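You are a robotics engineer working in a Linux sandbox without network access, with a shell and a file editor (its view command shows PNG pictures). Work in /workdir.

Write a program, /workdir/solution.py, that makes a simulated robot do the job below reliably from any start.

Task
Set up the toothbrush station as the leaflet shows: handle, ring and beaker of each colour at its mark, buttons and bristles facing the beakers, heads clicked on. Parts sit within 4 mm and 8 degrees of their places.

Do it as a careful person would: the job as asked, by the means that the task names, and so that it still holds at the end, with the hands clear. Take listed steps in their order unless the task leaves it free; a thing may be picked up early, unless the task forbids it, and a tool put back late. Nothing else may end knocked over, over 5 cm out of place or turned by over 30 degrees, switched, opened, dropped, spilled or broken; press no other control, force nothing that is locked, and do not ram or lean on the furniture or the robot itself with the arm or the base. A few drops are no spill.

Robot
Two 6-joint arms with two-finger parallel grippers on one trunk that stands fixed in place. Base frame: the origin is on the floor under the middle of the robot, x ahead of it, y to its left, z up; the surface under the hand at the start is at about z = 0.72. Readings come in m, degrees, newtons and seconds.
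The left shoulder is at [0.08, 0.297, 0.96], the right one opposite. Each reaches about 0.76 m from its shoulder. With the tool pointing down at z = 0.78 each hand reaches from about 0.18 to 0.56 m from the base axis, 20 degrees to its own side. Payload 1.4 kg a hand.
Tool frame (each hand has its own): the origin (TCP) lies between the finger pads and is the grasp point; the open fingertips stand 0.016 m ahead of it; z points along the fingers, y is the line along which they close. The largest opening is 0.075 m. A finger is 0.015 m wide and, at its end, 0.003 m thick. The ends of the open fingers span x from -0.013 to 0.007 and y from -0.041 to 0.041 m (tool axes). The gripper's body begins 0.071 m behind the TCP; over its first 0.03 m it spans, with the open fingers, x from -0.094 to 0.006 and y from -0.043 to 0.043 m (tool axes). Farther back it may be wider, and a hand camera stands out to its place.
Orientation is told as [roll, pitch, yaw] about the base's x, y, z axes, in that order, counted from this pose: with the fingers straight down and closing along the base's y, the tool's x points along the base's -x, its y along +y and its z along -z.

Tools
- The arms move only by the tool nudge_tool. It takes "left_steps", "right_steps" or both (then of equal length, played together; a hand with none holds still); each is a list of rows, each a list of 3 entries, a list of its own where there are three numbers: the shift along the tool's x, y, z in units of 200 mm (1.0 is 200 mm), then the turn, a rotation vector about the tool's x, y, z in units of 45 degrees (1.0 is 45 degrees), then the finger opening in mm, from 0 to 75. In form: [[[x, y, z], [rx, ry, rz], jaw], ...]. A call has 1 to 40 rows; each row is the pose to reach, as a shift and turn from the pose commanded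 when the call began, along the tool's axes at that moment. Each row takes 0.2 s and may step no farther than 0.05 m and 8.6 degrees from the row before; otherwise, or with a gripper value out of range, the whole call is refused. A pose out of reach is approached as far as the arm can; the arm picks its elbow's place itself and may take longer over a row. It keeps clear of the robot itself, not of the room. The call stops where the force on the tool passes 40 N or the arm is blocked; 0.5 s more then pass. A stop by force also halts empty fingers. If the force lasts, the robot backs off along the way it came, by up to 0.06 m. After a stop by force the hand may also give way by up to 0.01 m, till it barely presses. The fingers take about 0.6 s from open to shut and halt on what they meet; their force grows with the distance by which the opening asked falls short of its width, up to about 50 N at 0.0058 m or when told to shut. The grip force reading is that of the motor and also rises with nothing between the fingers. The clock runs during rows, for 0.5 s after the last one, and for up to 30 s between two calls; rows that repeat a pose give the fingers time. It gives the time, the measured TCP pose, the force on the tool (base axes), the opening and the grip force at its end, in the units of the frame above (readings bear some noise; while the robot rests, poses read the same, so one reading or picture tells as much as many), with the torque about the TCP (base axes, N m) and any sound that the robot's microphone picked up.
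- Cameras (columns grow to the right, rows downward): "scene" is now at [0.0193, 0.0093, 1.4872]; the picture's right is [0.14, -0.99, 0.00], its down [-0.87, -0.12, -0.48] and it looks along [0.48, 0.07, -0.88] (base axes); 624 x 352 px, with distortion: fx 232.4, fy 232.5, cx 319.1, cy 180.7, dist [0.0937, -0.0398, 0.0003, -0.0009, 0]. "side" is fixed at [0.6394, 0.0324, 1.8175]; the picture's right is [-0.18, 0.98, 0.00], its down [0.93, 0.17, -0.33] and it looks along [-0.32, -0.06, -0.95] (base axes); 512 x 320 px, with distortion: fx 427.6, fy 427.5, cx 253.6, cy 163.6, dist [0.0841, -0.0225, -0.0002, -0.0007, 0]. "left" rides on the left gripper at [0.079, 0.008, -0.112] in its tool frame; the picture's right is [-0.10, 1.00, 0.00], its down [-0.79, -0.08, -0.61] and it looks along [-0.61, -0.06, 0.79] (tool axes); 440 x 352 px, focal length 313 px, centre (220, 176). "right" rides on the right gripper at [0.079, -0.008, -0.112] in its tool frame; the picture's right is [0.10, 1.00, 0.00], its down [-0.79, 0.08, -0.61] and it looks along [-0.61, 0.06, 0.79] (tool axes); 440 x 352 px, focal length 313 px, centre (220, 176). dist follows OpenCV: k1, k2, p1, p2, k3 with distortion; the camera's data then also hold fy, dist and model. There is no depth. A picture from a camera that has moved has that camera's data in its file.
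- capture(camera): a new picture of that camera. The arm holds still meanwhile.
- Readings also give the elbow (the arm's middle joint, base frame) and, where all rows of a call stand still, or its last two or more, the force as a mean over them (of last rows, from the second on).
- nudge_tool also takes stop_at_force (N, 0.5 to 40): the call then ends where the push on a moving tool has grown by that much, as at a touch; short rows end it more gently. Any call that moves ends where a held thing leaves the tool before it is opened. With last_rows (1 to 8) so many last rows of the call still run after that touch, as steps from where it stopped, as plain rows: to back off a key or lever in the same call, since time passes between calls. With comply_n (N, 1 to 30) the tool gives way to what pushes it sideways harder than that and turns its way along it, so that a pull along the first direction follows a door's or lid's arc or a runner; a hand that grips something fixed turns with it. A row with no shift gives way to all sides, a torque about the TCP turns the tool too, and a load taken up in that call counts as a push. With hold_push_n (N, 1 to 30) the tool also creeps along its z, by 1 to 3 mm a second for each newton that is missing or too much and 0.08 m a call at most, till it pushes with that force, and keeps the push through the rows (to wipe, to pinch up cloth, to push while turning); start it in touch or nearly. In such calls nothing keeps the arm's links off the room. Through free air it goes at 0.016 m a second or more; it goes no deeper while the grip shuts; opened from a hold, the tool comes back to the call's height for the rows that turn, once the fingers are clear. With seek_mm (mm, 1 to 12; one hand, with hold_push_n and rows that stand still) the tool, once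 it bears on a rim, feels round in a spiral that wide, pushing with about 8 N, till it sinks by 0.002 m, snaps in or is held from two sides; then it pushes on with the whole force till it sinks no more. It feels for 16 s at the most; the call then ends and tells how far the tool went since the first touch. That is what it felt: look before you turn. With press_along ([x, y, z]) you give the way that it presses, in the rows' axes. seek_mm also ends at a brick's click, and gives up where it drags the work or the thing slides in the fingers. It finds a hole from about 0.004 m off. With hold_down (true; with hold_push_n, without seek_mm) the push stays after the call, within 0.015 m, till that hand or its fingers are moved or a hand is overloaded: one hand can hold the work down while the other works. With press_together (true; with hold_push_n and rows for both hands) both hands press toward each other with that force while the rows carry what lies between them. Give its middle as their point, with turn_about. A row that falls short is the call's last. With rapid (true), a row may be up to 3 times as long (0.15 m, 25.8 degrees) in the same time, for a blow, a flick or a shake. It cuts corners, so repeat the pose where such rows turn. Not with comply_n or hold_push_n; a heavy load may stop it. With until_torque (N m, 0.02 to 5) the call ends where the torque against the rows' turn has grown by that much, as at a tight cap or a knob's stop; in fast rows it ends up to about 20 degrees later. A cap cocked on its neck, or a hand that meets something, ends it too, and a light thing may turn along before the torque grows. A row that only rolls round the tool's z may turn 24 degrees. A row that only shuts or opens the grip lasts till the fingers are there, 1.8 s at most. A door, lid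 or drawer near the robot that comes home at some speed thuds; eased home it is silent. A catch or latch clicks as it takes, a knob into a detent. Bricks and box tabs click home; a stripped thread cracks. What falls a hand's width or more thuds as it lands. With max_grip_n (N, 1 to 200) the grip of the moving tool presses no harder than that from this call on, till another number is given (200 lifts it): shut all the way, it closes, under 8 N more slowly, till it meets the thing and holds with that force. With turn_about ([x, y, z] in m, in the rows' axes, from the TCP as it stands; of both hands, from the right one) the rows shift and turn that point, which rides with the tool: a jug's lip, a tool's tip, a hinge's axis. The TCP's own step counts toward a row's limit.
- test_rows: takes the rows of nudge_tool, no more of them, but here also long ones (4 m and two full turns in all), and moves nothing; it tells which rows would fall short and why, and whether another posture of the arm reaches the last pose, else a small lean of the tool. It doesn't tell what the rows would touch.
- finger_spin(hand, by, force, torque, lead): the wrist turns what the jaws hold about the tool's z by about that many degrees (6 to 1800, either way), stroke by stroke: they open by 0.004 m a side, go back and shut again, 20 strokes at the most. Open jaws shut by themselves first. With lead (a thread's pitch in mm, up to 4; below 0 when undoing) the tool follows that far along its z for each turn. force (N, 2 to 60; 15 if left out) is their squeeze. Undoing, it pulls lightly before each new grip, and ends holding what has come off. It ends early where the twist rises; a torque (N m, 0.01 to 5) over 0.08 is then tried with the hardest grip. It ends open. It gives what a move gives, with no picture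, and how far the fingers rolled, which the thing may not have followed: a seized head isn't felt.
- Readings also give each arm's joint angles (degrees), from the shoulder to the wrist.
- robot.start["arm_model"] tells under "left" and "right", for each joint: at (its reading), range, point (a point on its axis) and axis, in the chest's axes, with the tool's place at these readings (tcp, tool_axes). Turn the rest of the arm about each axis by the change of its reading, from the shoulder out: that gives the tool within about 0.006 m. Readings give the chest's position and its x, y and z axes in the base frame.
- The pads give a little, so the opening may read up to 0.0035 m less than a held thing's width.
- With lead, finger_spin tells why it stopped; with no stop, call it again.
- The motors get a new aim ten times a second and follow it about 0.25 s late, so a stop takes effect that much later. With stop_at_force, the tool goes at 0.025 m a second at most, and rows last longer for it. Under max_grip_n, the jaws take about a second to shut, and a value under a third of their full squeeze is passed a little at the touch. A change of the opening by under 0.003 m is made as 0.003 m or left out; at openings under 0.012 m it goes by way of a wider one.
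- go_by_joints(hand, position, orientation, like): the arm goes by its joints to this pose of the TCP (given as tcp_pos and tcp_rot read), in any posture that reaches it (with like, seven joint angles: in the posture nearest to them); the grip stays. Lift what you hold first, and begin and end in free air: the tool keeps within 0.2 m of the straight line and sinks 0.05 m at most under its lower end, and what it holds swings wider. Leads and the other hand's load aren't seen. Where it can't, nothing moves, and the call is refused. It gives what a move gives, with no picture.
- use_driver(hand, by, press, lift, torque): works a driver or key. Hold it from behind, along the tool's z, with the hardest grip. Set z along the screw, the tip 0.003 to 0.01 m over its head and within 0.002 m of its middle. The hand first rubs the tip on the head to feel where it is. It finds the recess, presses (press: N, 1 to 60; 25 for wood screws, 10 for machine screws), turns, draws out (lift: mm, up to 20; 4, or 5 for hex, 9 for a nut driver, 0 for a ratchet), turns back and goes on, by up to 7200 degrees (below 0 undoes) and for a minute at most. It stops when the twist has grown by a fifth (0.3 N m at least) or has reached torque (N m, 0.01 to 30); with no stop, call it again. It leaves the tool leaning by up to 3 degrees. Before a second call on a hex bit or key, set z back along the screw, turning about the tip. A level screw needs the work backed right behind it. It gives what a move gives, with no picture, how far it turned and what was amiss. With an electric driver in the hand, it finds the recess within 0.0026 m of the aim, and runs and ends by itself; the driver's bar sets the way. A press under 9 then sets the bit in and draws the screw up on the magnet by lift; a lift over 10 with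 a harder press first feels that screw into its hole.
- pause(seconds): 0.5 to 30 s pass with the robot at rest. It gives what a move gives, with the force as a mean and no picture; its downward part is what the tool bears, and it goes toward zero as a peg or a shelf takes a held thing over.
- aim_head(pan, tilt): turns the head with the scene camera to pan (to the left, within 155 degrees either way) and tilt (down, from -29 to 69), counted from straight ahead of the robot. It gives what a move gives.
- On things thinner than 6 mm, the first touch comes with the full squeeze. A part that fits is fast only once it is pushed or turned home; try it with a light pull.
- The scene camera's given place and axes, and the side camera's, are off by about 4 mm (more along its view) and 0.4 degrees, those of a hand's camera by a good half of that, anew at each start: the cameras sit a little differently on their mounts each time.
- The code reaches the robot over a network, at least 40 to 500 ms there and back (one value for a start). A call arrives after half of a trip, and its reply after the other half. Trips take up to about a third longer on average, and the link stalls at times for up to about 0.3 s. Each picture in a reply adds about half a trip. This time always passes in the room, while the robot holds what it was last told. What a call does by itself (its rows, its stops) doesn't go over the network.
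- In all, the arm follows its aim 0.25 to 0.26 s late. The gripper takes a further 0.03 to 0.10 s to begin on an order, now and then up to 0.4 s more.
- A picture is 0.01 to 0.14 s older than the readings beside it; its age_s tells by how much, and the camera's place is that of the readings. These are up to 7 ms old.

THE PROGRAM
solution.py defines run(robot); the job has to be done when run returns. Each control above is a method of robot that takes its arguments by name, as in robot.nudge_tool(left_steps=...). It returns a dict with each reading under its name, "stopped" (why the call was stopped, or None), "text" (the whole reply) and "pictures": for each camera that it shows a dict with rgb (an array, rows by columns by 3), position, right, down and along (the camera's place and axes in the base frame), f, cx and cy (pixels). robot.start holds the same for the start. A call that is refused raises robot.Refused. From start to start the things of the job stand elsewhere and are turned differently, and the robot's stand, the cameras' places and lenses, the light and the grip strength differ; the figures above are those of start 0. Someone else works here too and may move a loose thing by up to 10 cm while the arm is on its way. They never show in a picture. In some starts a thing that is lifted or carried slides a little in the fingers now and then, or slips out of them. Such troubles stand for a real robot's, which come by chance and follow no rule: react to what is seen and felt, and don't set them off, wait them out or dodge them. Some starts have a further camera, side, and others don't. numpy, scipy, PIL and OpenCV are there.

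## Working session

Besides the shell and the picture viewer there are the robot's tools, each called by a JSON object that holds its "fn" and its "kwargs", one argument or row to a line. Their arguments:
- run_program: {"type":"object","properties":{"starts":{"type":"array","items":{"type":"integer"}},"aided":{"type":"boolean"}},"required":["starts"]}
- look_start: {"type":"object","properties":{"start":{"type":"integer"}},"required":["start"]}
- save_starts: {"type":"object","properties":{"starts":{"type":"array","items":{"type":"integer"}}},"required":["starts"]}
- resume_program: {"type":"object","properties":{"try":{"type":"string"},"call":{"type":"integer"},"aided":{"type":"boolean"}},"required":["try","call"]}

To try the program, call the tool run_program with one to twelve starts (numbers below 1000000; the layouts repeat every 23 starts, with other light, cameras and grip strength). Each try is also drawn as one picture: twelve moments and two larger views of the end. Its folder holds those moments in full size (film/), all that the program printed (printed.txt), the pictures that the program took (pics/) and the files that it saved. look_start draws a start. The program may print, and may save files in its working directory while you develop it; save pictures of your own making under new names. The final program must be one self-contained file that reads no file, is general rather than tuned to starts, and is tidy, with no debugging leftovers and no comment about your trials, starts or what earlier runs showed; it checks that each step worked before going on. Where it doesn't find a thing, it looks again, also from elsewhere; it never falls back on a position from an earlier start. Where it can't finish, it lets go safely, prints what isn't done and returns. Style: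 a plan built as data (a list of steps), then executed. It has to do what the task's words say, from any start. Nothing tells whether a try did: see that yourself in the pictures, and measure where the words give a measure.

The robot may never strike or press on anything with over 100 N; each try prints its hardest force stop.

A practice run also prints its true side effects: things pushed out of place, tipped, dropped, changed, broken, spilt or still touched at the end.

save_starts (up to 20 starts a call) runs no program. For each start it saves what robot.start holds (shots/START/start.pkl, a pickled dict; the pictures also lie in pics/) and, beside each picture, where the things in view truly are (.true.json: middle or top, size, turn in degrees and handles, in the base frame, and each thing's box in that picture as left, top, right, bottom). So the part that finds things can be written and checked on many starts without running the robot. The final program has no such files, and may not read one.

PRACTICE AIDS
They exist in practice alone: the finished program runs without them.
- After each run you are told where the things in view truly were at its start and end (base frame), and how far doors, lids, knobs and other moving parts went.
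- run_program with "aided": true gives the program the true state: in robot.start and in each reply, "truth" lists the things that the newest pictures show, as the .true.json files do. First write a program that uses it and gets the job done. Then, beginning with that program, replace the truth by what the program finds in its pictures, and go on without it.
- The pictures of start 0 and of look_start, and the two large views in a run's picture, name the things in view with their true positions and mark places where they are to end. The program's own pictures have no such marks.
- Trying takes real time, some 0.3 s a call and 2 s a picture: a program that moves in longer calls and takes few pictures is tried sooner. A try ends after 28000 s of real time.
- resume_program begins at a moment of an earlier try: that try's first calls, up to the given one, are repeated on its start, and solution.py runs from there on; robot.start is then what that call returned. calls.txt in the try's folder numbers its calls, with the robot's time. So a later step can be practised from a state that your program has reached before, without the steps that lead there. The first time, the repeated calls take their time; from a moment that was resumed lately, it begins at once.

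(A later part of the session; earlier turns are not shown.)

{"fn": "run_program", "kwargs": {
  "starts": [463,465,467,468,471,476,477,481,482,460,475,464],
  "aided": true
}}

```text
start 463: the program ran to its end; ended at 1697 s after 712 calls; force stops 0; side effects: none; picture: runs/044_start463/film.png
truly, at the start (base frame, m): toothbrush station base middle [0.532, 0.045, 0.737], turned 61.0 degrees; blue brush handle middle [0.62, 0.334, 0.796], turned -90.0 degrees; blue marker ring middle [0.4, 0.42, 0.729], turned 125.0 degrees; pink brush handle middle [0.62, 0.458, 0.796], turned -90.0 degrees; pink marker ring middle [0.483, 0.262, 0.729], turned -115.0 degrees; green brush handle middle [0.62, 0.272, 0.796], turned -90.0 degrees; green marker ring middle [0.491, 0.45, 0.729], turned 93.0 degrees; yellow brush handle middle [0.62, 0.396, 0.796], turned -90.0 degrees; yellow marker ring middle [0.411, 0.328, 0.729], turned -18.0 degrees; blue rinsing beaker middle [0.526, -0.319, 0.764], turned -92.0 degrees; pink rinsing beaker middle [0.434, -0.206, 0.764], turned -92.0 degrees; green rinsing beaker middle [0.529, -0.209, 0.764], turned -92.0 degrees; yellow rinsing beaker middle [0.431, -0.316, 0.764], turned -92.0 degrees; mint toothpaste dispenser middle [0.619, -0.341, 0.779], turned -92.0 degrees; sand timer middle [0.621, -0.267, 0.766], turned -92.0 degrees; orange toothpaste dispenser middle [0.623, -0.192, 0.779], turned -92.0 degrees
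truly, at the end (base frame, m): toothbrush station base middle [0.451, 0.05, 0.737], turned -90.0 degrees; blue brush handle middle [0.491, 0.161, 0.801], turned -90.0 degrees; blue marker ring middle [0.491, 0.16, 0.85], turned 156.0 degrees; pink brush handle middle [0.491, 0.086, 0.801], turned -90.0 degrees; pink marker ring middle [0.491, 0.086, 0.85], turned -140.0 degrees; green brush handle middle [0.491, 0.013, 0.801], turned -91.0 degrees; green marker ring middle [0.491, 0.012, 0.85], turned 85.0 degrees; yellow brush handle middle [0.491, -0.061, 0.801], turned -90.0 degrees; yellow marker ring middle [0.491, -0.062, 0.85], turned -24.0 degrees; blue rinsing beaker middle [0.424, 0.161, 0.769], turned -106.0 degrees; pink rinsing beaker middle [0.423, 0.086, 0.769], turned -79.0 degrees; green rinsing beaker middle [0.422, 0.012, 0.769], turned -57.0 degrees; yellow rinsing beaker middle [0.424, -0.061, 0.769], turned -56.0 degrees; mint toothpaste dispenser middle [0.492, 0.124, 0.784], turned -132.0 degrees; sand timer middle [0.491, 0.05, 0.771], turned -141.0 degrees; orange toothpaste dispenser middle [0.491, -0.024, 0.784], turned -77.0 degrees
real 2739s cpu 129s

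start 465: the program ran to its end; ended at 1676 s after 716 calls; force stops 0; side effects: none; picture: runs/044_start465/film.png
truly, at the start (base frame, m): toothbrush station base middle [0.541, 0.043, 0.737], turned -86.0 degrees; blue brush handle middle [0.57, 0.334, 0.796], turned -90.0 degrees; blue marker ring middle [0.438, 0.372, 0.729], turned 5.0 degrees; pink brush handle middle [0.57, 0.458, 0.796], turned -90.0 degrees; pink marker ring middle [0.416, 0.263, 0.729], turned -54.0 degrees; green brush handle middle [0.57, 0.272, 0.796], turned -90.0 degrees; green marker ring middle [0.367, 0.466, 0.729], turned 47.0 degrees; yellow brush handle middle [0.57, 0.396, 0.796], turned -90.0 degrees; yellow marker ring middle [0.364, 0.315, 0.729], turned 95.0 degrees; blue rinsing beaker middle [0.483, -0.319, 0.764], turned -88.0 degrees; pink rinsing beaker middle [0.384, -0.213, 0.764], turned -88.0 degrees; green rinsing beaker middle [0.479, -0.209, 0.764], turned -88.0 degrees; yellow rinsing beaker middle [0.388, -0.323, 0.764], turned -88.0 degrees; mint toothpaste dispenser middle [0.577, -0.336, 0.779], turned -88.0 degrees; sand timer middle [0.574, -0.261, 0.766], turned -88.0 degrees; orange toothpaste dispenser middle [0.571, -0.186, 0.779], turned -88.0 degrees
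truly, at the end (base frame, m): toothbrush station base middle [0.459, 0.044, 0.737], turned -88.0 degrees; blue brush handle middle [0.495, 0.157, 0.801], turned -88.0 degrees; blue marker ring middle [0.495, 0.156, 0.85], turned 9.0 degrees; pink brush handle middle [0.497, 0.083, 0.801], turned -88.0 degrees; pink marker ring middle [0.497, 0.083, 0.85], turned 8.0 degrees; green brush handle middle [0.501, 0.009, 0.801], turned -88.0 degrees; green marker ring middle [0.5, 0.009, 0.85], turned 39.0 degrees; yellow brush handle middle [0.504, -0.065, 0.801], turned -88.0 degrees; yellow marker ring middle [0.504, -0.065, 0.85], turned 127.0 degrees; blue rinsing beaker middle [0.427, 0.154, 0.769], turned -115.0 degrees; pink rinsing beaker middle [0.43, 0.081, 0.769], turned -126.0 degrees; green rinsing beaker middle [0.434, 0.006, 0.769], turned -69.0 degrees; yellow rinsing beaker middle [0.435, -0.069, 0.769], turned -96.0 degrees; mint toothpaste dispenser middle [0.497, 0.12, 0.784], turned -100.0 degrees; sand timer middle [0.499, 0.047, 0.771], turned -130.0 degrees; orange toothpaste dispenser middle [0.503, -0.028, 0.784], turned -52.0 degrees
real 2839s cpu 128s

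start 467: the program ran to its end; ended at 1660 s after 698 calls; force stops 0; side effects: none; picture: runs/044_start467/film.png
truly, at the start (base frame, m): toothbrush station base middle [0.522, 0.01, 0.737], turned 94.0 degrees; blue brush handle middle [0.57, 0.284, 0.796], turned -90.0 degrees; blue marker ring middle [0.435, 0.332, 0.729], turned 178.0 degrees; pink marker ring middle [0.36, 0.242, 0.729], turned 95.0 degrees; green brush handle middle [0.57, 0.222, 0.796], turned -90.0 degrees; green marker ring middle [0.355, 0.396, 0.729], turned 22.0 degrees; yellow brush handle middle [0.57, 0.346, 0.796], turned -90.0 degrees; yellow marker ring middle [0.347, 0.305, 0.729], turned 166.0 degrees; blue rinsing beaker middle [0.475, -0.368, 0.764], turned -90.0 degrees; pink rinsing beaker middle [0.38, -0.258, 0.764], turned -90.0 degrees; green rinsing beaker middle [0.475, -0.258, 0.764], turned -90.0 degrees; yellow rinsing beaker middle [0.38, -0.368, 0.764], turned -90.0 degrees; mint toothpaste dispenser middle [0.568, -0.388, 0.779], turned -90.0 degrees; sand timer middle [0.568, -0.313, 0.766], turned -90.0 degrees; orange toothpaste dispenser middle [0.567, -0.238, 0.779], turned -90.0 degrees; brush head middle [0.473, 0.408, 0.76], turned -90.0 degrees
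truly, at the end (base frame, m): toothbrush station base middle [0.458, 0.008, 0.737], turned -90.0 degrees; blue brush handle middle [0.497, 0.12, 0.801], turned -90.0 degrees; blue marker ring middle [0.498, 0.119, 0.85], turned 173.0 degrees; pink brush handle middle [0.498, 0.045, 0.801], turned -90.0 degrees; pink marker ring middle [0.498, 0.045, 0.85], turned 89.0 degrees; green brush handle middle [0.498, -0.028, 0.801], turned -90.0 degrees; green marker ring middle [0.499, -0.029, 0.85], turned 1.0 degrees; yellow brush handle middle [0.499, -0.102, 0.801], turned -90.0 degrees; yellow marker ring middle [0.499, -0.103, 0.85], turned 108.0 degrees; blue rinsing beaker middle [0.43, 0.119, 0.769], turned -106.0 degrees; pink rinsing beaker middle [0.431, 0.045, 0.769], turned -114.0 degrees; green rinsing beaker middle [0.431, -0.029, 0.769], turned -59.0 degrees; yellow rinsing beaker middle [0.432, -0.102, 0.769], turned -84.0 degrees; mint toothpaste dispenser middle [0.498, 0.083, 0.784], turned -102.0 degrees; sand timer middle [0.499, 0.009, 0.771], turned -143.0 degrees; orange toothpaste dispenser middle [0.499, -0.065, 0.784], turned -69.0 degrees
real 2789s cpu 120s

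start 468: the program ran to its end; ended at 1733 s after 755 calls; force stops 0; side effects: none; picture: runs/044_start468/film.png
truly, at the start (base frame, m): toothbrush station base middle [0.514, 0.111, 0.737], turned -91.0 degrees; blue brush handle middle [0.62, 0.384, 0.796], turned -90.0 degrees; blue marker ring middle [0.486, 0.467, 0.729], turned 70.0 degrees; pink brush handle middle [0.62, 0.508, 0.796], turned -90.0 degrees; pink marker ring middle [0.44, 0.322, 0.729], turned -90.0 degrees; green brush handle middle [0.62, 0.322, 0.796], turned -90.0 degrees; green marker ring middle [0.484, 0.503, 0.729], turned -11.0 degrees; yellow brush handle middle [0.62, 0.446, 0.796], turned -90.0 degrees; yellow marker ring middle [0.424, 0.362, 0.729], turned 102.0 degrees; blue rinsing beaker middle [0.533, -0.27, 0.764], turned -87.0 degrees; pink rinsing beaker middle [0.433, -0.164, 0.764], turned -87.0 degrees; green rinsing beaker middle [0.528, -0.16, 0.764], turned -87.0 degrees; yellow rinsing beaker middle [0.438, -0.274, 0.764], turned -87.0 degrees; mint toothpaste dispenser middle [0.627, -0.286, 0.779], turned -87.0 degrees; sand timer middle [0.623, -0.211, 0.766], turned -87.0 degrees; orange toothpaste dispenser middle [0.62, -0.136, 0.779], turned -87.0 degrees
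truly, at the end (base frame, m): toothbrush station base middle [0.459, 0.107, 0.737], turned -90.0 degrees; blue brush handle middle [0.498, 0.218, 0.801], turned -90.0 degrees; blue marker ring middle [0.499, 0.218, 0.85], turned 116.0 degrees; pink brush handle middle [0.499, 0.144, 0.801], turned -89.0 degrees; pink marker ring middle [0.498, 0.144, 0.85], turned -107.0 degrees; green brush handle middle [0.499, 0.07, 0.801], turned -90.0 degrees; green marker ring middle [0.499, 0.07, 0.85], turned -23.0 degrees; yellow brush handle middle [0.5, -0.003, 0.801], turned -90.0 degrees; yellow marker ring middle [0.5, -0.004, 0.85], turned 111.0 degrees; blue rinsing beaker middle [0.432, 0.219, 0.769], turned -81.0 degrees; pink rinsing beaker middle [0.432, 0.143, 0.769], turned -70.0 degrees; green rinsing beaker middle [0.433, 0.07, 0.769], turned -49.0 degrees; yellow rinsing beaker middle [0.432, -0.004, 0.769], turned -75.0 degrees; mint toothpaste dispenser middle [0.499, 0.182, 0.784], turned -112.0 degrees; sand timer middle [0.5, 0.108, 0.771], turned -134.0 degrees; orange toothpaste dispenser middle [0.5, 0.034, 0.784], turned -68.0 degrees
real 3109s cpu 136s

start 471: the program ran to its end; ended at 1980 s after 727 calls; force stops 0; side effects: none; picture: runs/044_start471/film.png
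truly, at the start (base frame, m): toothbrush station base middle [0.379, 0.076, 0.737], turned -173.0 degrees; blue brush handle middle [0.469, 0.374, 0.796], turned -90.0 degrees; blue marker ring middle [0.255, 0.443, 0.729], turned 149.0 degrees; pink brush handle middle [0.47, 0.498, 0.796], turned -90.0 degrees; pink marker ring middle [0.284, 0.348, 0.729], turned -81.0 degrees; green brush handle middle [0.469, 0.312, 0.796], turned -90.0 degrees; green marker ring middle [0.248, 0.512, 0.729], turned -145.0 degrees; yellow brush handle middle [0.47, 0.436, 0.796], turned -90.0 degrees; yellow marker ring middle [0.331, 0.396, 0.729], turned 49.0 degrees; blue rinsing beaker middle [0.378, -0.267, 0.764], turned -90.0 degrees; pink rinsing beaker middle [0.284, -0.157, 0.764], turned -90.0 degrees; green rinsing beaker middle [0.379, -0.157, 0.764], turned -90.0 degrees; yellow rinsing beaker middle [0.283, -0.267, 0.764], turned -90.0 degrees; mint toothpaste dispenser middle [0.471, -0.288, 0.779], turned -90.0 degrees; sand timer middle [0.471, -0.213, 0.766], turned -90.0 degrees; orange toothpaste dispenser middle [0.472, -0.138, 0.779], turned -90.0 degrees
truly, at the end (base frame, m): toothbrush station base middle [0.39, 0.097, 0.737], turned -90.0 degrees; blue brush handle middle [0.43, 0.208, 0.801], turned -90.0 degrees; pink brush handle middle [0.43, 0.134, 0.801], turned -90.0 degrees; pink marker ring middle [0.43, 0.134, 0.85], turned -169.0 degrees; green brush handle middle [0.43, 0.061, 0.801], turned -90.0 degrees; green marker ring middle [0.43, 0.06, 0.85], turned -100.0 degrees; yellow brush handle middle [0.431, -0.013, 0.801], turned -90.0 degrees; yellow marker ring middle [0.431, -0.014, 0.85], turned 75.0 degrees; blue rinsing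 beaker middle [0.362, 0.208, 0.769], turned -42.0 degrees; pink rinsing beaker middle [0.363, 0.134, 0.769], turned -151.0 degrees; green rinsing beaker middle [0.362, 0.061, 0.769], turned -70.0 degrees; yellow rinsing beaker middle [0.364, -0.013, 0.769], turned -145.0 degrees; mint toothpaste dispenser middle [0.43, 0.171, 0.784], turned -123.0 degrees; sand timer middle [0.431, 0.098, 0.771], turned -136.0 degrees; orange toothpaste dispenser middle [0.431, 0.024, 0.784], turned -78.0 degrees; brush head middle [0.428, 0.061, 0.889], turned -90.0 degrees
real 3393s cpu 144s

start 476: the program ran to its end; ended at 1606 s after 685 calls; force stops 0; side effects: none; picture: runs/044_start476/film.png
truly, at the start (base frame, m): toothbrush station base middle [0.484, -0.005, 0.737], turned -86.0 degrees; blue brush handle middle [0.52, 0.284, 0.796], turned -90.0 degrees; blue marker ring middle [0.298, 0.354, 0.729], turned 180.0 degrees; pink brush handle middle [0.52, 0.408, 0.796], turned -90.0 degrees; pink marker ring middle [0.318, 0.244, 0.729], turned 145.0 degrees; green brush handle middle [0.52, 0.222, 0.796], turned -90.0 degrees; green marker ring middle [0.34, 0.408, 0.729], turned -90.0 degrees; yellow brush handle middle [0.52, 0.346, 0.796], turned -90.0 degrees; yellow marker ring middle [0.366, 0.261, 0.729], turned 65.0 degrees; blue rinsing beaker middle [0.435, -0.37, 0.764], turned -90.0 degrees; pink rinsing beaker middle [0.34, -0.26, 0.764], turned -90.0 degrees; green rinsing beaker middle [0.435, -0.26, 0.764], turned -90.0 degrees; yellow rinsing beaker middle [0.34, -0.37, 0.764], turned -90.0 degrees; mint toothpaste dispenser middle [0.528, -0.39, 0.779], turned -90.0 degrees; sand timer middle [0.528, -0.315,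 0.766], turned -90.0 degrees; orange toothpaste dispenser middle [0.528, -0.24, 0.779], turned -90.0 degrees
truly, at the end (base frame, m): toothbrush station base middle [0.443, 0.006, 0.737], turned -88.0 degrees; blue brush handle middle [0.479, 0.118, 0.801], turned -88.0 degrees; blue marker ring middle [0.478, 0.118, 0.85], turned 166.0 degrees; pink brush handle middle [0.481, 0.044, 0.801], turned -88.0 degrees; pink marker ring middle [0.481, 0.043, 0.85], turned 131.0 degrees; green brush handle middle [0.484, -0.03, 0.801], turned -88.0 degrees; green marker ring middle [0.483, -0.03, 0.85], turned -94.0 degrees; yellow brush handle middle [0.486, -0.104, 0.801], turned -88.0 degrees; yellow marker ring middle [0.487, -0.104, 0.85], turned -4.0 degrees; blue rinsing beaker middle [0.411, 0.116, 0.769], turned -111.0 degrees; pink rinsing beaker middle [0.414, 0.042, 0.769], turned -118.0 degrees; green rinsing beaker middle [0.417, -0.031, 0.769], turned -117.0 degrees; yellow rinsing beaker middle [0.419, -0.106, 0.769], turned -109.0 degrees; mint toothpaste dispenser middle [0.481, 0.082, 0.784], turned -99.0 degrees; sand timer middle [0.483, 0.008, 0.771], turned -131.0 degrees; orange toothpaste dispenser middle [0.486, -0.066, 0.784], turned -68.0 degrees
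real 2753s cpu 118s

start 477: the program ran to its end; ended at 1747 s after 756 calls; force stops 0; side effects: none; picture: runs/044_start477/film.png
truly, at the start (base frame, m): toothbrush station base middle [0.516, -0.024, 0.737], turned 4.0 degrees; blue brush handle middle [0.618, 0.238, 0.796], turned -90.0 degrees; blue marker ring middle [0.477, 0.294, 0.729], turned 106.0 degrees; pink brush handle middle [0.617, 0.362, 0.796], turned -90.0 degrees; pink marker ring middle [0.424, 0.204, 0.729], turned 14.0 degrees; green brush handle middle [0.618, 0.176, 0.796], turned -90.0 degrees; green marker ring middle [0.46, 0.357, 0.729], turned 38.0 degrees; yellow brush handle middle [0.617, 0.3, 0.796], turned -90.0 degrees; yellow marker ring middle [0.429, 0.248, 0.729], turned -169.0 degrees; blue rinsing beaker middle [0.535, -0.42, 0.764], turned -90.0 degrees; pink rinsing beaker middle [0.44, -0.31, 0.764], turned -90.0 degrees; green rinsing beaker middle [0.535, -0.31, 0.764], turned -90.0 degrees; yellow rinsing beaker middle [0.44, -0.42, 0.764], turned -90.0 degrees; mint toothpaste dispenser middle [0.628, -0.44, 0.779], turned -90.0 degrees; sand timer middle [0.661, -0.353, 0.767], turned 47.0 degrees; orange toothpaste dispenser middle [0.628, -0.29, 0.779], turned -90.0 degrees
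truly, at the end (base frame, m): toothbrush station base middle [0.403, -0.047, 0.737], turned -91.0 degrees; blue brush handle middle [0.445, 0.063, 0.801], turned -91.0 degrees; blue marker ring middle [0.445, 0.063, 0.85], turned 99.0 degrees; pink brush handle middle [0.443, -0.011, 0.801], turned -91.0 degrees; pink marker ring middle [0.443, -0.011, 0.85], turned 15.0 degrees; green brush handle middle [0.442, -0.085, 0.801], turned -91.0 degrees; green marker ring middle [0.442, -0.084, 0.85], turned 9.0 degrees; yellow brush handle middle [0.441, -0.159, 0.801], turned -91.0 degrees; yellow marker ring middle [0.441, -0.159, 0.85], turned -150.0 degrees; blue rinsing beaker middle [0.377, 0.065, 0.769], turned -110.0 degrees; pink rinsing beaker middle [0.375, -0.01, 0.769], turned -70.0 degrees; green rinsing beaker middle [0.375, -0.084, 0.769], turned -52.0 degrees; yellow rinsing beaker middle [0.374, -0.157, 0.769], turned -49.0 degrees; mint toothpaste dispenser middle [0.444, 0.027, 0.784], turned -110.0 degrees; sand timer middle [0.443, -0.047, 0.771], turned 98.0 degrees; orange toothpaste dispenser middle [0.441, -0.121, 0.784], turned -76.0 degrees
real 2988s cpu 150s

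start 481: the program ran to its end; ended at 1658 s after 739 calls; force stops 0; side effects: none; picture: runs/044_start481/film.png
truly, at the start (base frame, m): toothbrush station base middle [0.465, -0.001, 0.737], turned -109.0 degrees; blue brush handle middle [0.57, 0.284, 0.796], turned -90.0 degrees; blue marker ring middle [0.353, 0.325, 0.729], turned -170.0 degrees; pink brush handle middle [0.57, 0.408, 0.796], turned -90.0 degrees; pink marker ring middle [0.39, 0.222, 0.729], turned -90.0 degrees; green brush handle middle [0.57, 0.222, 0.796], turned -90.0 degrees; green marker ring middle [0.441, 0.418, 0.729], turned -175.0 degrees; yellow brush handle middle [0.57, 0.346, 0.796], turned -90.0 degrees; yellow marker ring middle [0.428, 0.285, 0.729], turned -20.0 degrees; blue rinsing beaker middle [0.485, -0.37, 0.764], turned -90.0 degrees; pink rinsing beaker middle [0.39, -0.26, 0.764], turned -90.0 degrees; green rinsing beaker middle [0.485, -0.26, 0.764], turned -90.0 degrees; yellow rinsing beaker middle [0.39, -0.37, 0.764], turned -90.0 degrees; mint toothpaste dispenser middle [0.578, -0.39, 0.779], turned -90.0 degrees; sand timer middle [0.578, -0.315, 0.766], turned -90.0 degrees; orange toothpaste dispenser middle [0.578, -0.24, 0.779], turned -90.0 degrees
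truly, at the end (base frame, m): toothbrush station base middle [0.45, 0.0, 0.737], turned -90.0 degrees; blue brush handle middle [0.489, 0.111, 0.801], turned -90.0 degrees; blue marker ring middle [0.489, 0.11, 0.85], turned -169.0 degrees; pink brush handle middle [0.489, 0.037, 0.801], turned -90.0 degrees; pink marker ring middle [0.489, 0.037, 0.85], turned -94.0 degrees; green brush handle middle [0.49, -0.037, 0.801], turned -90.0 degrees; green marker ring middle [0.49, -0.037, 0.85], turned -154.0 degrees; yellow brush handle middle [0.491, -0.111, 0.801], turned -90.0 degrees; yellow marker ring middle [0.491, -0.111, 0.85], turned -51.0 degrees; blue rinsing beaker middle [0.422, 0.11, 0.769], turned -108.0 degrees; pink rinsing beaker middle [0.422, 0.036, 0.769], turned -108.0 degrees; green rinsing beaker middle [0.422, -0.037, 0.769], turned -74.0 degrees; yellow rinsing beaker middle [0.424, -0.111, 0.769], turned -78.0 degrees; mint toothpaste dispenser middle [0.49, 0.074, 0.784], turned -98.0 degrees; sand timer middle [0.49, 0.0, 0.771], turned -141.0 degrees; orange toothpaste dispenser middle [0.491, -0.074, 0.784], turned -77.0 degrees
real 2980s cpu 122s

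start 482: the program ran to its end; ended at 1819 s after 829 calls; force stops 0; side effects: none; picture: runs/044_start482/film.png
truly, at the start (base frame, m): toothbrush station base middle [0.492, -0.054, 0.737], turned 118.0 degrees; blue brush handle middle [0.559, 0.235, 0.796], turned -88.0 degrees; blue marker ring middle [0.416, 0.265, 0.729], turned 90.0 degrees; pink brush handle middle [0.556, 0.359, 0.796], turned -88.0 degrees; pink marker ring middle [0.344, 0.163, 0.729], turned 103.0 degrees; green brush handle middle [0.561, 0.173, 0.796], turned -88.0 degrees; green marker ring middle [0.41, 0.376, 0.729], turned 6.0 degrees; yellow brush handle middle [0.558, 0.297, 0.796], turned -88.0 degrees; yellow marker ring middle [0.355, 0.24, 0.729], turned 12.0 degrees; blue rinsing beaker middle [0.485, -0.42, 0.764], turned -90.0 degrees; pink rinsing beaker middle [0.39, -0.31, 0.764], turned -90.0 degrees; green rinsing beaker middle [0.485, -0.31, 0.764], turned -90.0 degrees; yellow rinsing beaker middle [0.39, -0.42, 0.764], turned -90.0 degrees; mint toothpaste dispenser middle [0.578, -0.44, 0.779], turned -90.0 degrees; sand timer middle [0.578, -0.365, 0.766], turned -90.0 degrees; orange toothpaste dispenser middle [0.578, -0.29, 0.779], turned -90.0 degrees
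truly, at the end (base frame, m): toothbrush station base middle [0.399, -0.046, 0.737], turned -91.0 degrees; blue brush handle middle [0.44, 0.064, 0.801], turned -90.0 degrees; pink brush handle middle [0.44, -0.01, 0.801], turned -90.0 degrees; pink marker ring middle [0.44, -0.01, 0.85], turned 106.0 degrees; green brush handle middle [0.439, -0.084, 0.801], turned -91.0 degrees; yellow brush handle middle [0.438, -0.158, 0.801], turned -90.0 degrees; yellow marker ring middle [0.438, -0.158, 0.85], turned -55.0 degrees; blue rinsing beaker middle [0.374, 0.065, 0.769], turned -109.0 degrees; pink rinsing beaker middle [0.373, -0.008, 0.769], turned 18.0 degrees; green rinsing beaker middle [0.372, -0.082, 0.769], turned -66.0 degrees; yellow rinsing beaker middle [0.371, -0.156, 0.769], turned -10.0 degrees; mint toothpaste dispenser middle [0.441, 0.028, 0.784], turned -109.0 degrees; sand timer middle [0.44, -0.046, 0.771], turned -43.0 degrees; orange toothpaste dispenser middle [0.439, -0.12, 0.784], turned -64.0 degrees; brush head middle [0.437, -0.01, 0.889], turned -89.0 degrees; brush head middle [0.438, 0.064, 0.889], turned -88.0 degrees
Not done: set in the green ring (the green ring is not to be seen)
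Not done: set in the green head (its ring is not in place)
real 3225s cpu 149s

start 460: the program ran to its end; ended at 1641 s after 697 calls; force stops 0; side effects: none; picture: runs/044_start460/film.png
truly, at the start (base frame, m): toothbrush station base middle [0.414, 0.006, 0.737], turned -100.0 degrees; blue brush handle middle [0.47, 0.284, 0.796], turned -90.0 degrees; blue marker ring middle [0.336, 0.312, 0.729], turned 57.0 degrees; pink brush handle middle [0.47, 0.408, 0.796], turned -90.0 degrees; pink marker ring middle [0.29, 0.222, 0.729], turned -90.0 degrees; green brush handle middle [0.47, 0.222, 0.796], turned -90.0 degrees; green marker ring middle [0.309, 0.471, 0.724], turned -50.0 degrees; yellow brush handle middle [0.47, 0.346, 0.796], turned -90.0 degrees; yellow marker ring middle [0.325, 0.268, 0.729], turned 18.0 degrees; blue rinsing beaker middle [0.385, -0.37, 0.764], turned -90.0 degrees; pink rinsing beaker middle [0.29, -0.26, 0.764], turned -90.0 degrees; green rinsing beaker middle [0.385, -0.26, 0.764], turned -90.0 degrees; yellow rinsing beaker middle [0.29, -0.37, 0.764], turned -90.0 degrees; mint toothpaste dispenser middle [0.478, -0.39, 0.779], turned -90.0 degrees; sand timer middle [0.429, -0.201, 0.766], turned -154.0 degrees; orange toothpaste dispenser middle [0.478, -0.24, 0.779], turned -90.0 degrees
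truly, at the end (base frame, m): toothbrush station base middle [0.414, 0.006, 0.737], turned -100.0 degrees; blue brush handle middle [0.472, 0.109, 0.801], turned -100.0 degrees; blue marker ring middle [0.472, 0.109, 0.85], turned 80.0 degrees; pink brush handle middle [0.459, 0.036, 0.801], turned -100.0 degrees; pink marker ring middle [0.46, 0.036, 0.85], turned -149.0 degrees; green brush handle middle [0.447, -0.037, 0.801], turned -100.0 degrees; yellow brush handle middle [0.435, -0.11, 0.801], turned -100.0 degrees; yellow marker ring middle [0.435, -0.11, 0.85], turned -55.0 degrees; blue rinsing beaker middle [0.405, 0.121, 0.769], turned -132.0 degrees; pink rinsing beaker middle [0.393, 0.048, 0.769], turned 0.0 degrees; green rinsing beaker middle [0.381, -0.025, 0.769], turned -151.0 degrees; yellow rinsing beaker middle [0.369, -0.098, 0.769], turned -4.0 degrees; mint toothpaste dispenser middle [0.466, 0.073, 0.784], turned -127.0 degrees; sand timer middle [0.454, 0.0, 0.771], turned -138.0 degrees; orange toothpaste dispenser middle [0.442, -0.074, 0.784], turned -81.0 degrees; brush head middle [0.433, -0.109, 0.889], turned -100.0 degrees
real 2804s cpu 133s

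start 475: the program ran to its end; ended at 1830 s after 804 calls; force stops 0; side effects: none; picture: runs/044_start475/film.png
truly, at the start (base frame, m): toothbrush station base middle [0.513, -0.054, 0.737], turned -79.0 degrees; blue brush handle middle [0.57, 0.234, 0.796], turned -90.0 degrees; blue marker ring middle [0.388, 0.333, 0.729], turned -166.0 degrees; pink brush handle middle [0.57, 0.358, 0.796], turned -90.0 degrees; pink marker ring middle [0.351, 0.197, 0.729], turned -144.0 degrees; green brush handle middle [0.57, 0.172, 0.796], turned -90.0 degrees; green marker ring middle [0.423, 0.375, 0.729], turned -133.0 degrees; yellow brush handle middle [0.57, 0.296, 0.796], turned -90.0 degrees; yellow marker ring middle [0.424, 0.261, 0.729], turned -52.0 degrees; blue rinsing beaker middle [0.478, -0.42, 0.764], turned -91.0 degrees; pink rinsing beaker middle [0.386, -0.308, 0.764], turned -91.0 degrees; green rinsing beaker middle [0.481, -0.31, 0.764], turned -91.0 degrees; yellow rinsing beaker middle [0.383, -0.418, 0.764], turned -91.0 degrees; mint toothpaste dispenser middle [0.57, -0.442, 0.779], turned -91.0 degrees; sand timer middle [0.605, -0.356, 0.767], turned -27.0 degrees; orange toothpaste dispenser middle [0.574, -0.292, 0.779], turned -91.0 degrees
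truly, at the end (base frame, m): toothbrush station base middle [0.404, -0.042, 0.737], turned -91.0 degrees; blue brush handle middle [0.446, 0.068, 0.801], turned -91.0 degrees; blue marker ring middle [0.446, 0.069, 0.85], turned 152.0 degrees; pink brush handle middle [0.445, -0.006, 0.801], turned -91.0 degrees; pink marker ring middle [0.444, -0.006, 0.85], turned -141.0 degrees; green brush handle middle [0.444, -0.08, 0.801], turned -91.0 degrees; green marker ring middle [0.444, -0.08, 0.85], turned 155.0 degrees; yellow brush handle middle [0.443, -0.154, 0.801], turned -91.0 degrees; yellow marker ring middle [0.443, -0.155, 0.85], turned -107.0 degrees; blue rinsing beaker middle [0.379, 0.069, 0.769], turned -124.0 degrees; pink rinsing beaker middle [0.377, -0.005, 0.769], turned -89.0 degrees; green rinsing beaker middle [0.377, -0.078, 0.769], turned -69.0 degrees; yellow rinsing beaker middle [0.375, -0.153, 0.769], turned -72.0 degrees; mint toothpaste dispenser middle [0.446, 0.031, 0.784], turned -105.0 degrees; sand timer middle [0.445, -0.043, 0.771], turned 22.0 degrees; orange toothpaste dispenser middle [0.444, -0.117, 0.784], turned -68.0 degrees
real 3347s cpu 135s

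start 464: the program ran to its end; ended at 1612 s after 710 calls; force stops 0; side effects: none; picture: runs/044_start464/film.png
truly, at the start (base frame, m): toothbrush station base middle [0.41, -0.101, 0.737], turned -139.0 degrees; blue brush handle middle [0.52, 0.184, 0.796], turned -90.0 degrees; blue marker ring middle [0.312, 0.245, 0.729], turned -132.0 degrees; pink brush handle middle [0.52, 0.308, 0.796], turned -90.0 degrees; pink marker ring middle [0.32, 0.125, 0.729], turned -172.0 degrees; green brush handle middle [0.52, 0.122, 0.796], turned -90.0 degrees; green marker ring middle [0.316, 0.309, 0.729], turned -55.0 degrees; yellow brush handle middle [0.52, 0.246, 0.796], turned -90.0 degrees; yellow marker ring middle [0.358, 0.158, 0.729], turned -54.0 degrees; blue rinsing beaker middle [0.435, -0.47, 0.764], turned -90.0 degrees; pink rinsing beaker middle [0.34, -0.36, 0.764], turned -90.0 degrees; green rinsing beaker middle [0.435, -0.36, 0.764], turned -90.0 degrees; yellow rinsing beaker middle [0.34, -0.47, 0.764], turned -90.0 degrees; mint toothpaste dispenser middle [0.528, -0.49, 0.779], turned -90.0 degrees; sand timer middle [0.528, -0.415, 0.766], turned -90.0 degrees; orange toothpaste dispenser middle [0.528, -0.34, 0.779], turned -90.0 degrees
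truly, at the end (base frame, m): toothbrush station base middle [0.354, -0.076, 0.737], turned -92.0 degrees; blue brush handle middle [0.398, 0.034, 0.801], turned -92.0 degrees; blue marker ring middle [0.398, 0.033, 0.85], turned -161.0 degrees; pink brush handle middle [0.395, -0.04, 0.801], turned -92.0 degrees; pink marker ring middle [0.395, -0.04, 0.85], turned -177.0 degrees; green brush handle middle [0.393, -0.114, 0.801], turned -92.0 degrees; green marker ring middle [0.392, -0.114, 0.85], turned -27.0 degrees; yellow brush handle middle [0.391, -0.188, 0.801], turned -92.0 degrees; yellow marker ring middle [0.391, -0.189, 0.85], turned -125.0 degrees; blue rinsing beaker middle [0.331, 0.036, 0.769], turned -72.0 degrees; pink rinsing beaker middle [0.329, -0.037, 0.769], turned 26.0 degrees; green rinsing beaker middle [0.326, -0.111, 0.769], turned -62.0 degrees; yellow rinsing beaker middle [0.323, -0.185, 0.769], turned -24.0 degrees; mint toothpaste dispenser middle [0.397, -0.003, 0.784], turned -100.0 degrees; sand timer middle [0.395, -0.077, 0.771], turned -37.0 degrees; orange toothpaste dispenser middle [0.392, -0.151, 0.784], turned -79.0 degrees
real 2809s cpu 147s
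```

```bash
cd /workdir; grep -E '^!' runs/044*/say.txt | cut -c1-200; for d in runs/044*; do echo $d; cat $d/printed.txt | grep -v '^$' | tail -3 | cut -c1-200; done
```

```text
runs/044_start460/say.txt:! set in the mint dispenser the mint dispenser is no longer where it was #462
runs/044_start463/say.txt:! set in the blue ring the blue ring is no longer where it was #172
runs/044_start463/say.txt:! set in the mint dispenser the mint dispenser is no longer where it was #478
runs/044_start463/say.txt:! set in the mint dispenser the mint dispenser is no longer where it was #485
runs/044_start464/say.txt:! set in the blue handle the blue handle is no longer where it was #45
runs/044_start465/say.txt:! set in the orange dispenser the orange dispenser is no longer where it was #525
runs/044_start471/say.txt:! set in the green ring the green ring is no longer where it was #260
runs/044_start475/say.txt:! set in the pink handle the pink handle slid in the fingers #84
runs/044_start475/say.txt:! set in the yellow head the yellow head is not between the fingers #511
runs/044_start475/say.txt:! set in the mint dispenser the mint dispenser is no longer where it was #557
runs/044_start477/say.txt:! set in the mint dispenser the mint dispenser is no longer where it was #497
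runs/044_start477/say.txt:! set in the mint dispenser the mint dispenser is no longer where it was #503
runs/044_start477/say.txt:! set in the orange dispenser the orange dispenser slipped out of the fingers #552
runs/044_start481/say.txt:! set in the green ring the green ring is no longer where it was #269
runs/044_start482/say.txt:! set in the green ring the green ring slipped out of the fingers #298
runs/044_start482/say.txt:! set in the green ring the green ring is not to be seen #325
runs/044_start482/say.txt:! set in the green ring the green ring is not to be seen #349
runs/044_start482/say.txt:! set in the green ring the green ring is not to be seen #416
runs/044_start482/say.txt:! set in the green ring the green ring is not to be seen #436
runs/044_start482/say.txt:! set in the green ring the green ring is not to be seen #550
runs/044_start482/say.txt:! set in the green ring the green ring is not to be seen #570
runs/044_start482/say.txt:! set in the green head its ring is not in place #570
runs/044_start482/say.txt:! set in the green head its ring is not in place #570
runs/044_start482/say.txt:! set in the green head its ring is not in place #570
runs/044_start482/say.txt:! set in the green head its ring is not in place #570
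runs/044_start482/say.txt:! set in the green head its ring is not in place #570
runs/044_start482/say.txt:! set in the green head its ring is not in place #676
runs/044_start482/say.txt:! set in the green head its ring is not in place #676
runs/044_start482/say.txt:! set in the pink beaker the pink beaker slid in the fingers #719
runs/044_start482/say.txt:! set in the yellow beaker the yellow beaker is no longer where it was #788
runs/044_start460
real 2804s cpu 133s
runs/044_start463
real 2739s cpu 129s
runs/044_start464
real 2809s cpu 147s
runs/044_start465
real 2839s cpu 128s
runs/044_start467
real 2789s cpu 120s
runs/044_start468
real 3109s cpu 136s
runs/044_start471
real 3393s cpu 144s
runs/044_start475
real 3347s cpu 135s
runs/044_start476
real 2753s cpu 118s
runs/044_start477
real 2988s cpu 150s
runs/044_start481
real 2980s cpu 122s
runs/044_start482
Not done: set in the green ring (the green ring is not to be seen)
Not done: set in the green head (its ring is not in place)
real 3225s cpu 149s
```

```bash
cd /workdir; cat sec.sh; cat two.py; cat patch.py; ls runs/044_start482 runs/044_start482/film
```

```text
# sec.sh RUN "title regex" [width] : sections of say.txt
awk -v p="$2" '/^==/{on=($0~p)} on' /workdir/runs/$1/say.txt | sed 's/  */ /g' | cut -c1-${3:-170}
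# two.py cols scale run:k[:name:w:h] ...
from dev import *
ims=[]; C={}
for a in sys.argv[3:]:
    run,k,*r=a.split(':'); L=C.setdefault(run,None) or load(run); C[run]=L; v=restore(L['views'][int(k)]); bx=None
    if r: bx=around(v,[b for b in v.bodies if r[0] in b.name][0],*map(int,r[1:]))
    ims.append(overlay(v,s=int(sys.argv[2]),box=bx,label=run[4:]+' v'+k,wire=True))
cv2.imwrite('v/a.png',tiles(ims,int(sys.argv[1])))


# ======================= development logging
import pickle, copy, time, traceback
np.set_printoptions(precision=1, suppress=True, linewidth=200)
LOG = dict(views=[], calls=[]); TRUTH = {}; T0 = time.time(); NOTE = ['']
def say(*a): print(*a, flush=True)
class Spy:
    def __init__(s, r): s.r, s.start, s.Refused, s.n = r, r.start, r.Refused, 0
    def __getattr__(s, k):
        def f(**a):
            rep = getattr(s.r, k)(**a); s.n += 1
            for t in rep.get('truth', ()) if isinstance(rep.get('truth', ()), (list, tuple)) else rep['truth']['things']: TRUTH[t['name']] = t
            if k == 'capture': LOG['pic'] = rep['pictures'][a['camera']]
            else:
                LOG['calls'].append((s.n, k, {x: v for x, v in a.items() if 'steps' not in x}, {x: v for x, v in rep.items() if x not in ('pictures', 'truth')}, [arm.command.copy() for arm in CELL[0].arms]))
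                if rep.get('stopped'): say(f'   #{s.n} STOPPED', rep['stopped'])
                for w in ('thud', 'click', 'crack', 'sound', 'heard'):
                    if w in rep['text'].lower(): say(f'   #{s.n} SOUND', [l for l in rep['text'].split('\n') if w in l.lower()]); break
            return rep
        return f
CELL = []
def truth_of(part):
    for n, t in TRUTH.items():
        if part.kind in n and (part.colour in n): return frame([t['centre'][0]*1e3, t['centre'][1]*1e3, t['foot_top_z'][0]*1e3]) @ turn(t['yaw']), t
    return None, None
def snapshot(view):
    return dict(n=CELL[0].robot.n, note=NOTE[0], pic=LOG.get('pic'), cam=view.camera.pose.copy(), white=[a.white for a in CELL[0].arms if a.camera is view.camera],
                bodies=[(b.name, b.pose.copy(), getattr(b, 'kind', ''), getattr(b, 'colour', ''), [a.side for a in CELL[0].arms if b is a.palm] + [s for a in CELL[0].arms for f, s in zip(a.fingers, (1, -1)) if f is b], b.parent is view.camera.parent) for b in CELL[0].bodies()])
_init, _look, _observe, _fit, _detect, _overview = Cell.__init__, Cell.look, Cell.observe, Cell.fit, Cell.detect, Cell.overview
def init(self, robot): CELL.append(self); _init(self, Spy(robot))
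LINE = []
def fit(self, view, body, extra):
    f = _fit(self, view, body, extra); LOG['fit'] = f; return f
def observe(self, view, body, moved=None):
    before = body.pose.copy(); fits = []
    def fit2(v, b, e): f = _fit(self, v, b, e); fits.append(f); return f
    self.fit = fit2; r = _observe(self, view, body, moved); del self.fit
    if r is not None:
        s = f"{body.name}{'' if r else ' MISS'} " + '/'.join(f'n{f.count} {f.share:.2f} x{f.surprise:.0f}' for f in fits) + f' d{np.linalg.norm(fits[-1].small[3:]):.1f}'
        LINE.append(s)
    return r
def look(self, arm, *parts):
    flush(); r = _look(self, arm, *parts); LOG['views'].append(snapshot(self.view))
    say(f' #{self.robot.n} v{len(LOG["views"])-1} {arm.name[0].upper()}:', '; '.join(LINE)); LINE.clear(); return r
def flush():
    if LINE: say('    +', '; '.join(LINE)); LINE.clear()
def detect(self, view, part, *a):
    r = _detect(self, view, part, *a); LINE.clear()
    if r:
        t = truth_of(part)[0]; say('    found', part.name, part.pose[:3, 3], round(heading(part.pose)), '' if t is None else f'err {part.pose[:3, 3]-t[:3, 3]}')
        LOG['views'][-1] = snapshot(view)
    return r
def overview(self, *a, **k):
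    v = _overview(self, *a, **k); LOG['views'].append(snapshot(v)); t = truth_of(self.base)[0]
    say('overview', self.base.known, self.base.pose[:3, 3], round(heading(self.base.pose)), '' if t is None else f'err {self.base.pose[:3, 3]-t[:3, 3]}'); return v
Cell.__init__, Cell.look, Cell.observe, Cell.detect, Cell.overview = init, look, observe, detect, overview
_run = run
def run(robot):
    try: _run(robot)
    except Exception: flush(); say(traceback.format_exc()[-1500:])
    finally:
        flush(); LOG.pop('pic', 0); LOG.pop('fit', 0)
        if CELL: LOG['room'] = CELL[0].room
        pickle.dump(LOG, open('log.pkl', 'wb')); say(f'real {time.time()-T0:.0f}s cpu {time.process_time():.0f}s')
QUIET = [False]
_say = say
def say(*a):
    open('say.txt', 'a').write(' '.join(map(str, a)) + '\n')
    if str(a[0]).startswith(('Traceback', 'real')): _say(*a)
_say2 = say
def say(*a):
    if a[0] == '==': NOTE[0] = a[1]
    _say2(*a)
runs/044_start482:
calls.txt
film
film.png
log.pkl
pics
printed.txt
say.txt
solution.py

runs/044_start482/film:
00_0s.png
01_48s.png
02_105s.png
03_177s.png
04_275s.png
05_436s.png
06_601s.png
07_789s.png
08_980s.png
09_1209s.png
10_1491s.png
11_1819s.png
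```

```bash
cd /workdir; sh sec.sh 044_start482 "green ring" 200 | head -90
```

```text
== set in the green ring 0 592s
 vantage [0 340 55 0] [-8 340 65 0] [-24 340 55 0]
 #265 v76 L: base n204 0.81 x1 d1.3; left tray n230 1.00 x0 d0.4
 grasp 3 28 384.50966178165044 60.0
 #267 v77 L: left tray MISS n207 0.54 x12/n223 0.66 x5 d14.3; green ring n31 0.87 x2 d1.8
 felt 1.4 lag 5.9
 #273 v78 L: green ring n35 0.91 x1 d0.7
 miss [-0.3 1. -0.6] width 16.9 18.2
 pull [-1.4 -0.9 -0.6] rise [1.7 0.5 8.3] w 16.9
 lifted lag 2.5
 #280 v79 L: green ring n30 0.97 x1 d1.1
 vantage [64 310 20 0] [72 280 12 0] [64 350 28 0]
 #282 v80 R: base n215 0.99 x1 d0.6; blue handle n33 0.79 x0 d0.0; pink handle n55 0.96 x0 d0.2; green handle n75 0.96 x1 d0.2; yellow handle n50 0.92 x1 d0.4; finger n14 0.93 x0 d0.1
 #284 v81 L: base n232 1.00 x2 d0.8; blue handle n30 0.93 x0 d0.0; pink handle n91 0.85 x0 d0.1; green handle n102 0.90 x2 d0.4; yellow handle n103 0.80 x2 d0.6; green ring n31 0.13 x0/n30 1.00 x1 d4.
 #285 v82 R: base n218 1.00 x0 d0.2; blue handle n22 0.68 x0/n22 0.68 x0 d0.1; pink handle n55 0.95 x0 d0.2; green handle n75 0.93 x1 d0.2; yellow handle n50 0.84 x0 d0.2; finger n54 0.87 x1 d0.5; gre
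 #288 v83 L: pink handle n43 0.86 x1 d0.7; green handle n100 0.81 x1 d0.3; yellow handle n109 0.78 x1 d0.4; green ring n34 0.97 x0 d0.1
 #290 v84 R: base n217 0.99 x0 d0.1; blue handle n33 0.73 x0 d0.0; pink handle n55 0.96 x0 d0.2; green handle n74 0.93 x1 d0.3; yellow handle n49 0.82 x0 d0.2; finger n18 1.00 x1 d0.5; finger n51 0.88
 above [ 0. 0.1 29.7] rot [ 0.1 0. 60.4]
 peck [0. 0.] -> [-0.7 -0.5 20.1] [ 1. -1.2 -0.4]
 #295 v85 R: base n213 0.99 x0 d0.3; blue handle n33 0.67 x0/n32 0.69 x0 d0.2; pink handle n55 0.93 x0 d0.2; green handle n73 0.96 x1 d0.3; yellow handle n50 0.88 x0 d0.2; finger n49 0.82 x2 d0.8; gre
 above [ 0.1 -0.4 13.6] rot [-0.1 -0.2 60.4]
 peck [0. 0.] -> [2.7 2.3 7.4] [ 0.3 -1.2 2.8]
 touch [ 0. -0. 0.2]
 #298 STOPPED stopped in row 4 (left hand): the held thing left the tool; the commanded pose is now the measured one
! set in the green ring the green ring slipped out of the fingers #298
== set in the green ring 1 665s
 vantage [-40 340 55 0] [-64 340 55 0] [-56 340 45 18]
 #301 v86 L: base n549 0.90 x2 d1.2
 vantage [-64 340 55 0] [-40 340 55 0] [-56 340 45 18]
 #303 v87 L: base n550 0.90 x2 d1.5
 vantage [-56 340 45 18] [-32 380 45 0] [-80 380 45 0]
 #305 v88 L: base n153 1.00 x2 d1.2
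 vantage [8 340 55 0] [-16 380 55 0] [-40 340 55 0]
 #307 v89 L: 
 vantage [8 340 55 0] [24 340 65 0] [-40 340 55 0]
 #309 v90 L: base n216 0.78 x0 d0.3
 vantage [8 340 55 0] [-24 340 55 18] [0 380 45 18]
 #311 v91 L: 
 vantage [8 340 55 0] [24 380 55 18] [24 340 65 0]
 #313 v92 L: 
 vantage [-40 340 55 0] [-16 380 55 0] [8 340 55 0]
 #315 v93 L: base n243 0.67 x2/n242 0.67 x1 d0.8
 vantage [24 340 65 0] [-56 340 45 18] [0 340 75 0]
 #317 v94 L: base n162 0.81 x0 d0.5
 vantage [8 340 55 0] [24 380 55 18] [24 380 45 18]
 #319 v95 L: 
 vantage [-16 380 55 0] [-40 340 55 0] [8 340 55 0]
 #321 v96 L: base n338 0.87 x1 d1.0
 vantage [24 340 65 0] [56 380 55 0] [40 340 55 0]
 #323 v97 L: 
 vantage [-64 340 55 0] [-40 340 65 18] [-48 380 55 0]
 #325 v98 L: base n318 0.79 x0 d0.6
! set in the green ring the green ring is not to be seen #325
== set in the green ring 2 719s
 vantage [-48 380 45 0]
 #327 v99 L: base n224 0.98 x3 d1.0
 vantage [-64 340 45 0] [-48 380 45 0] [-32 340 45 0]
 #329 v100 L: base n374 0.99 x2 d1.1
 vantage
 vantage [0 380 55 0] [-16 340 55 0] [-8 340 45 18]
 #331 v101 L: base n156 0.74 x2 d1.8
 vantage [-8 340 65 0] [-24 380 55 18] [8 380 55 0]
 #333 v102 L: base n227 0.80 x2 d1.7
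 vantage [0 380 55 0] [-24 380 55 18] [-8 340 45 18]
 #335 v103 L: 
 vantage [16 340 65 0] [0 380 55 0] [16 380 55 0]
 #337 v104 L: 
 vantage [0 380 55 0] [-24 380 55 18] [-24 340 65 0]
 #339 v105 L: base n410 0.90 x0 d0.5
 vantage [-32 340 75 0] [24 340 65 -18] [40 340 55 0]
 #341 v106 L: base n108 0.64 x2/n109 0.64 x1 d2.1
 vantage [0 380 55 0] [16 380 55 0] [8 340 45 0]
 #343 v107 L: 
 vantage [0 380 55 0] [-24 380 55 18] [-8 340 45 18]
 #345 v108 L: base n216 0.88 x1 d0.3
 vantage [16 340 65 0] [40 340 55 0] [-16 340 55 0]
 #347 v109 L: 
 vantage [0 380 55 0] [-32 340 65 0] [-48 340 55 0]
 #349 v110 L: base n297 0.86 x1 d1.2
! set in the green ring the green ring is not to be seen #349
== set in the green ring 3 841s
 vantage [-48 340 45 18] [-72 380 45 0] [-32 340 45 0]
 #394 v123 L: base n222 0.99 x5 d2.0
 vantage [-72 380 45 0] [-56 380 45 0] [-32 340 45 0]
 #396 v124 L: base n380 0.99 x2 d1.3
 vantage
 vantage [0 340 55 0] [-32 340 55 -18] [-16 380 55 0]
 #398 v125 L: base n113 0.62 x1/n112 0.64 x1 d1.4
 vantage [0 340 65 0] [-32 340 55 -18] [16 380 55 0]
 #400 v126 L: base n220 0.85 x2 d1.6
```

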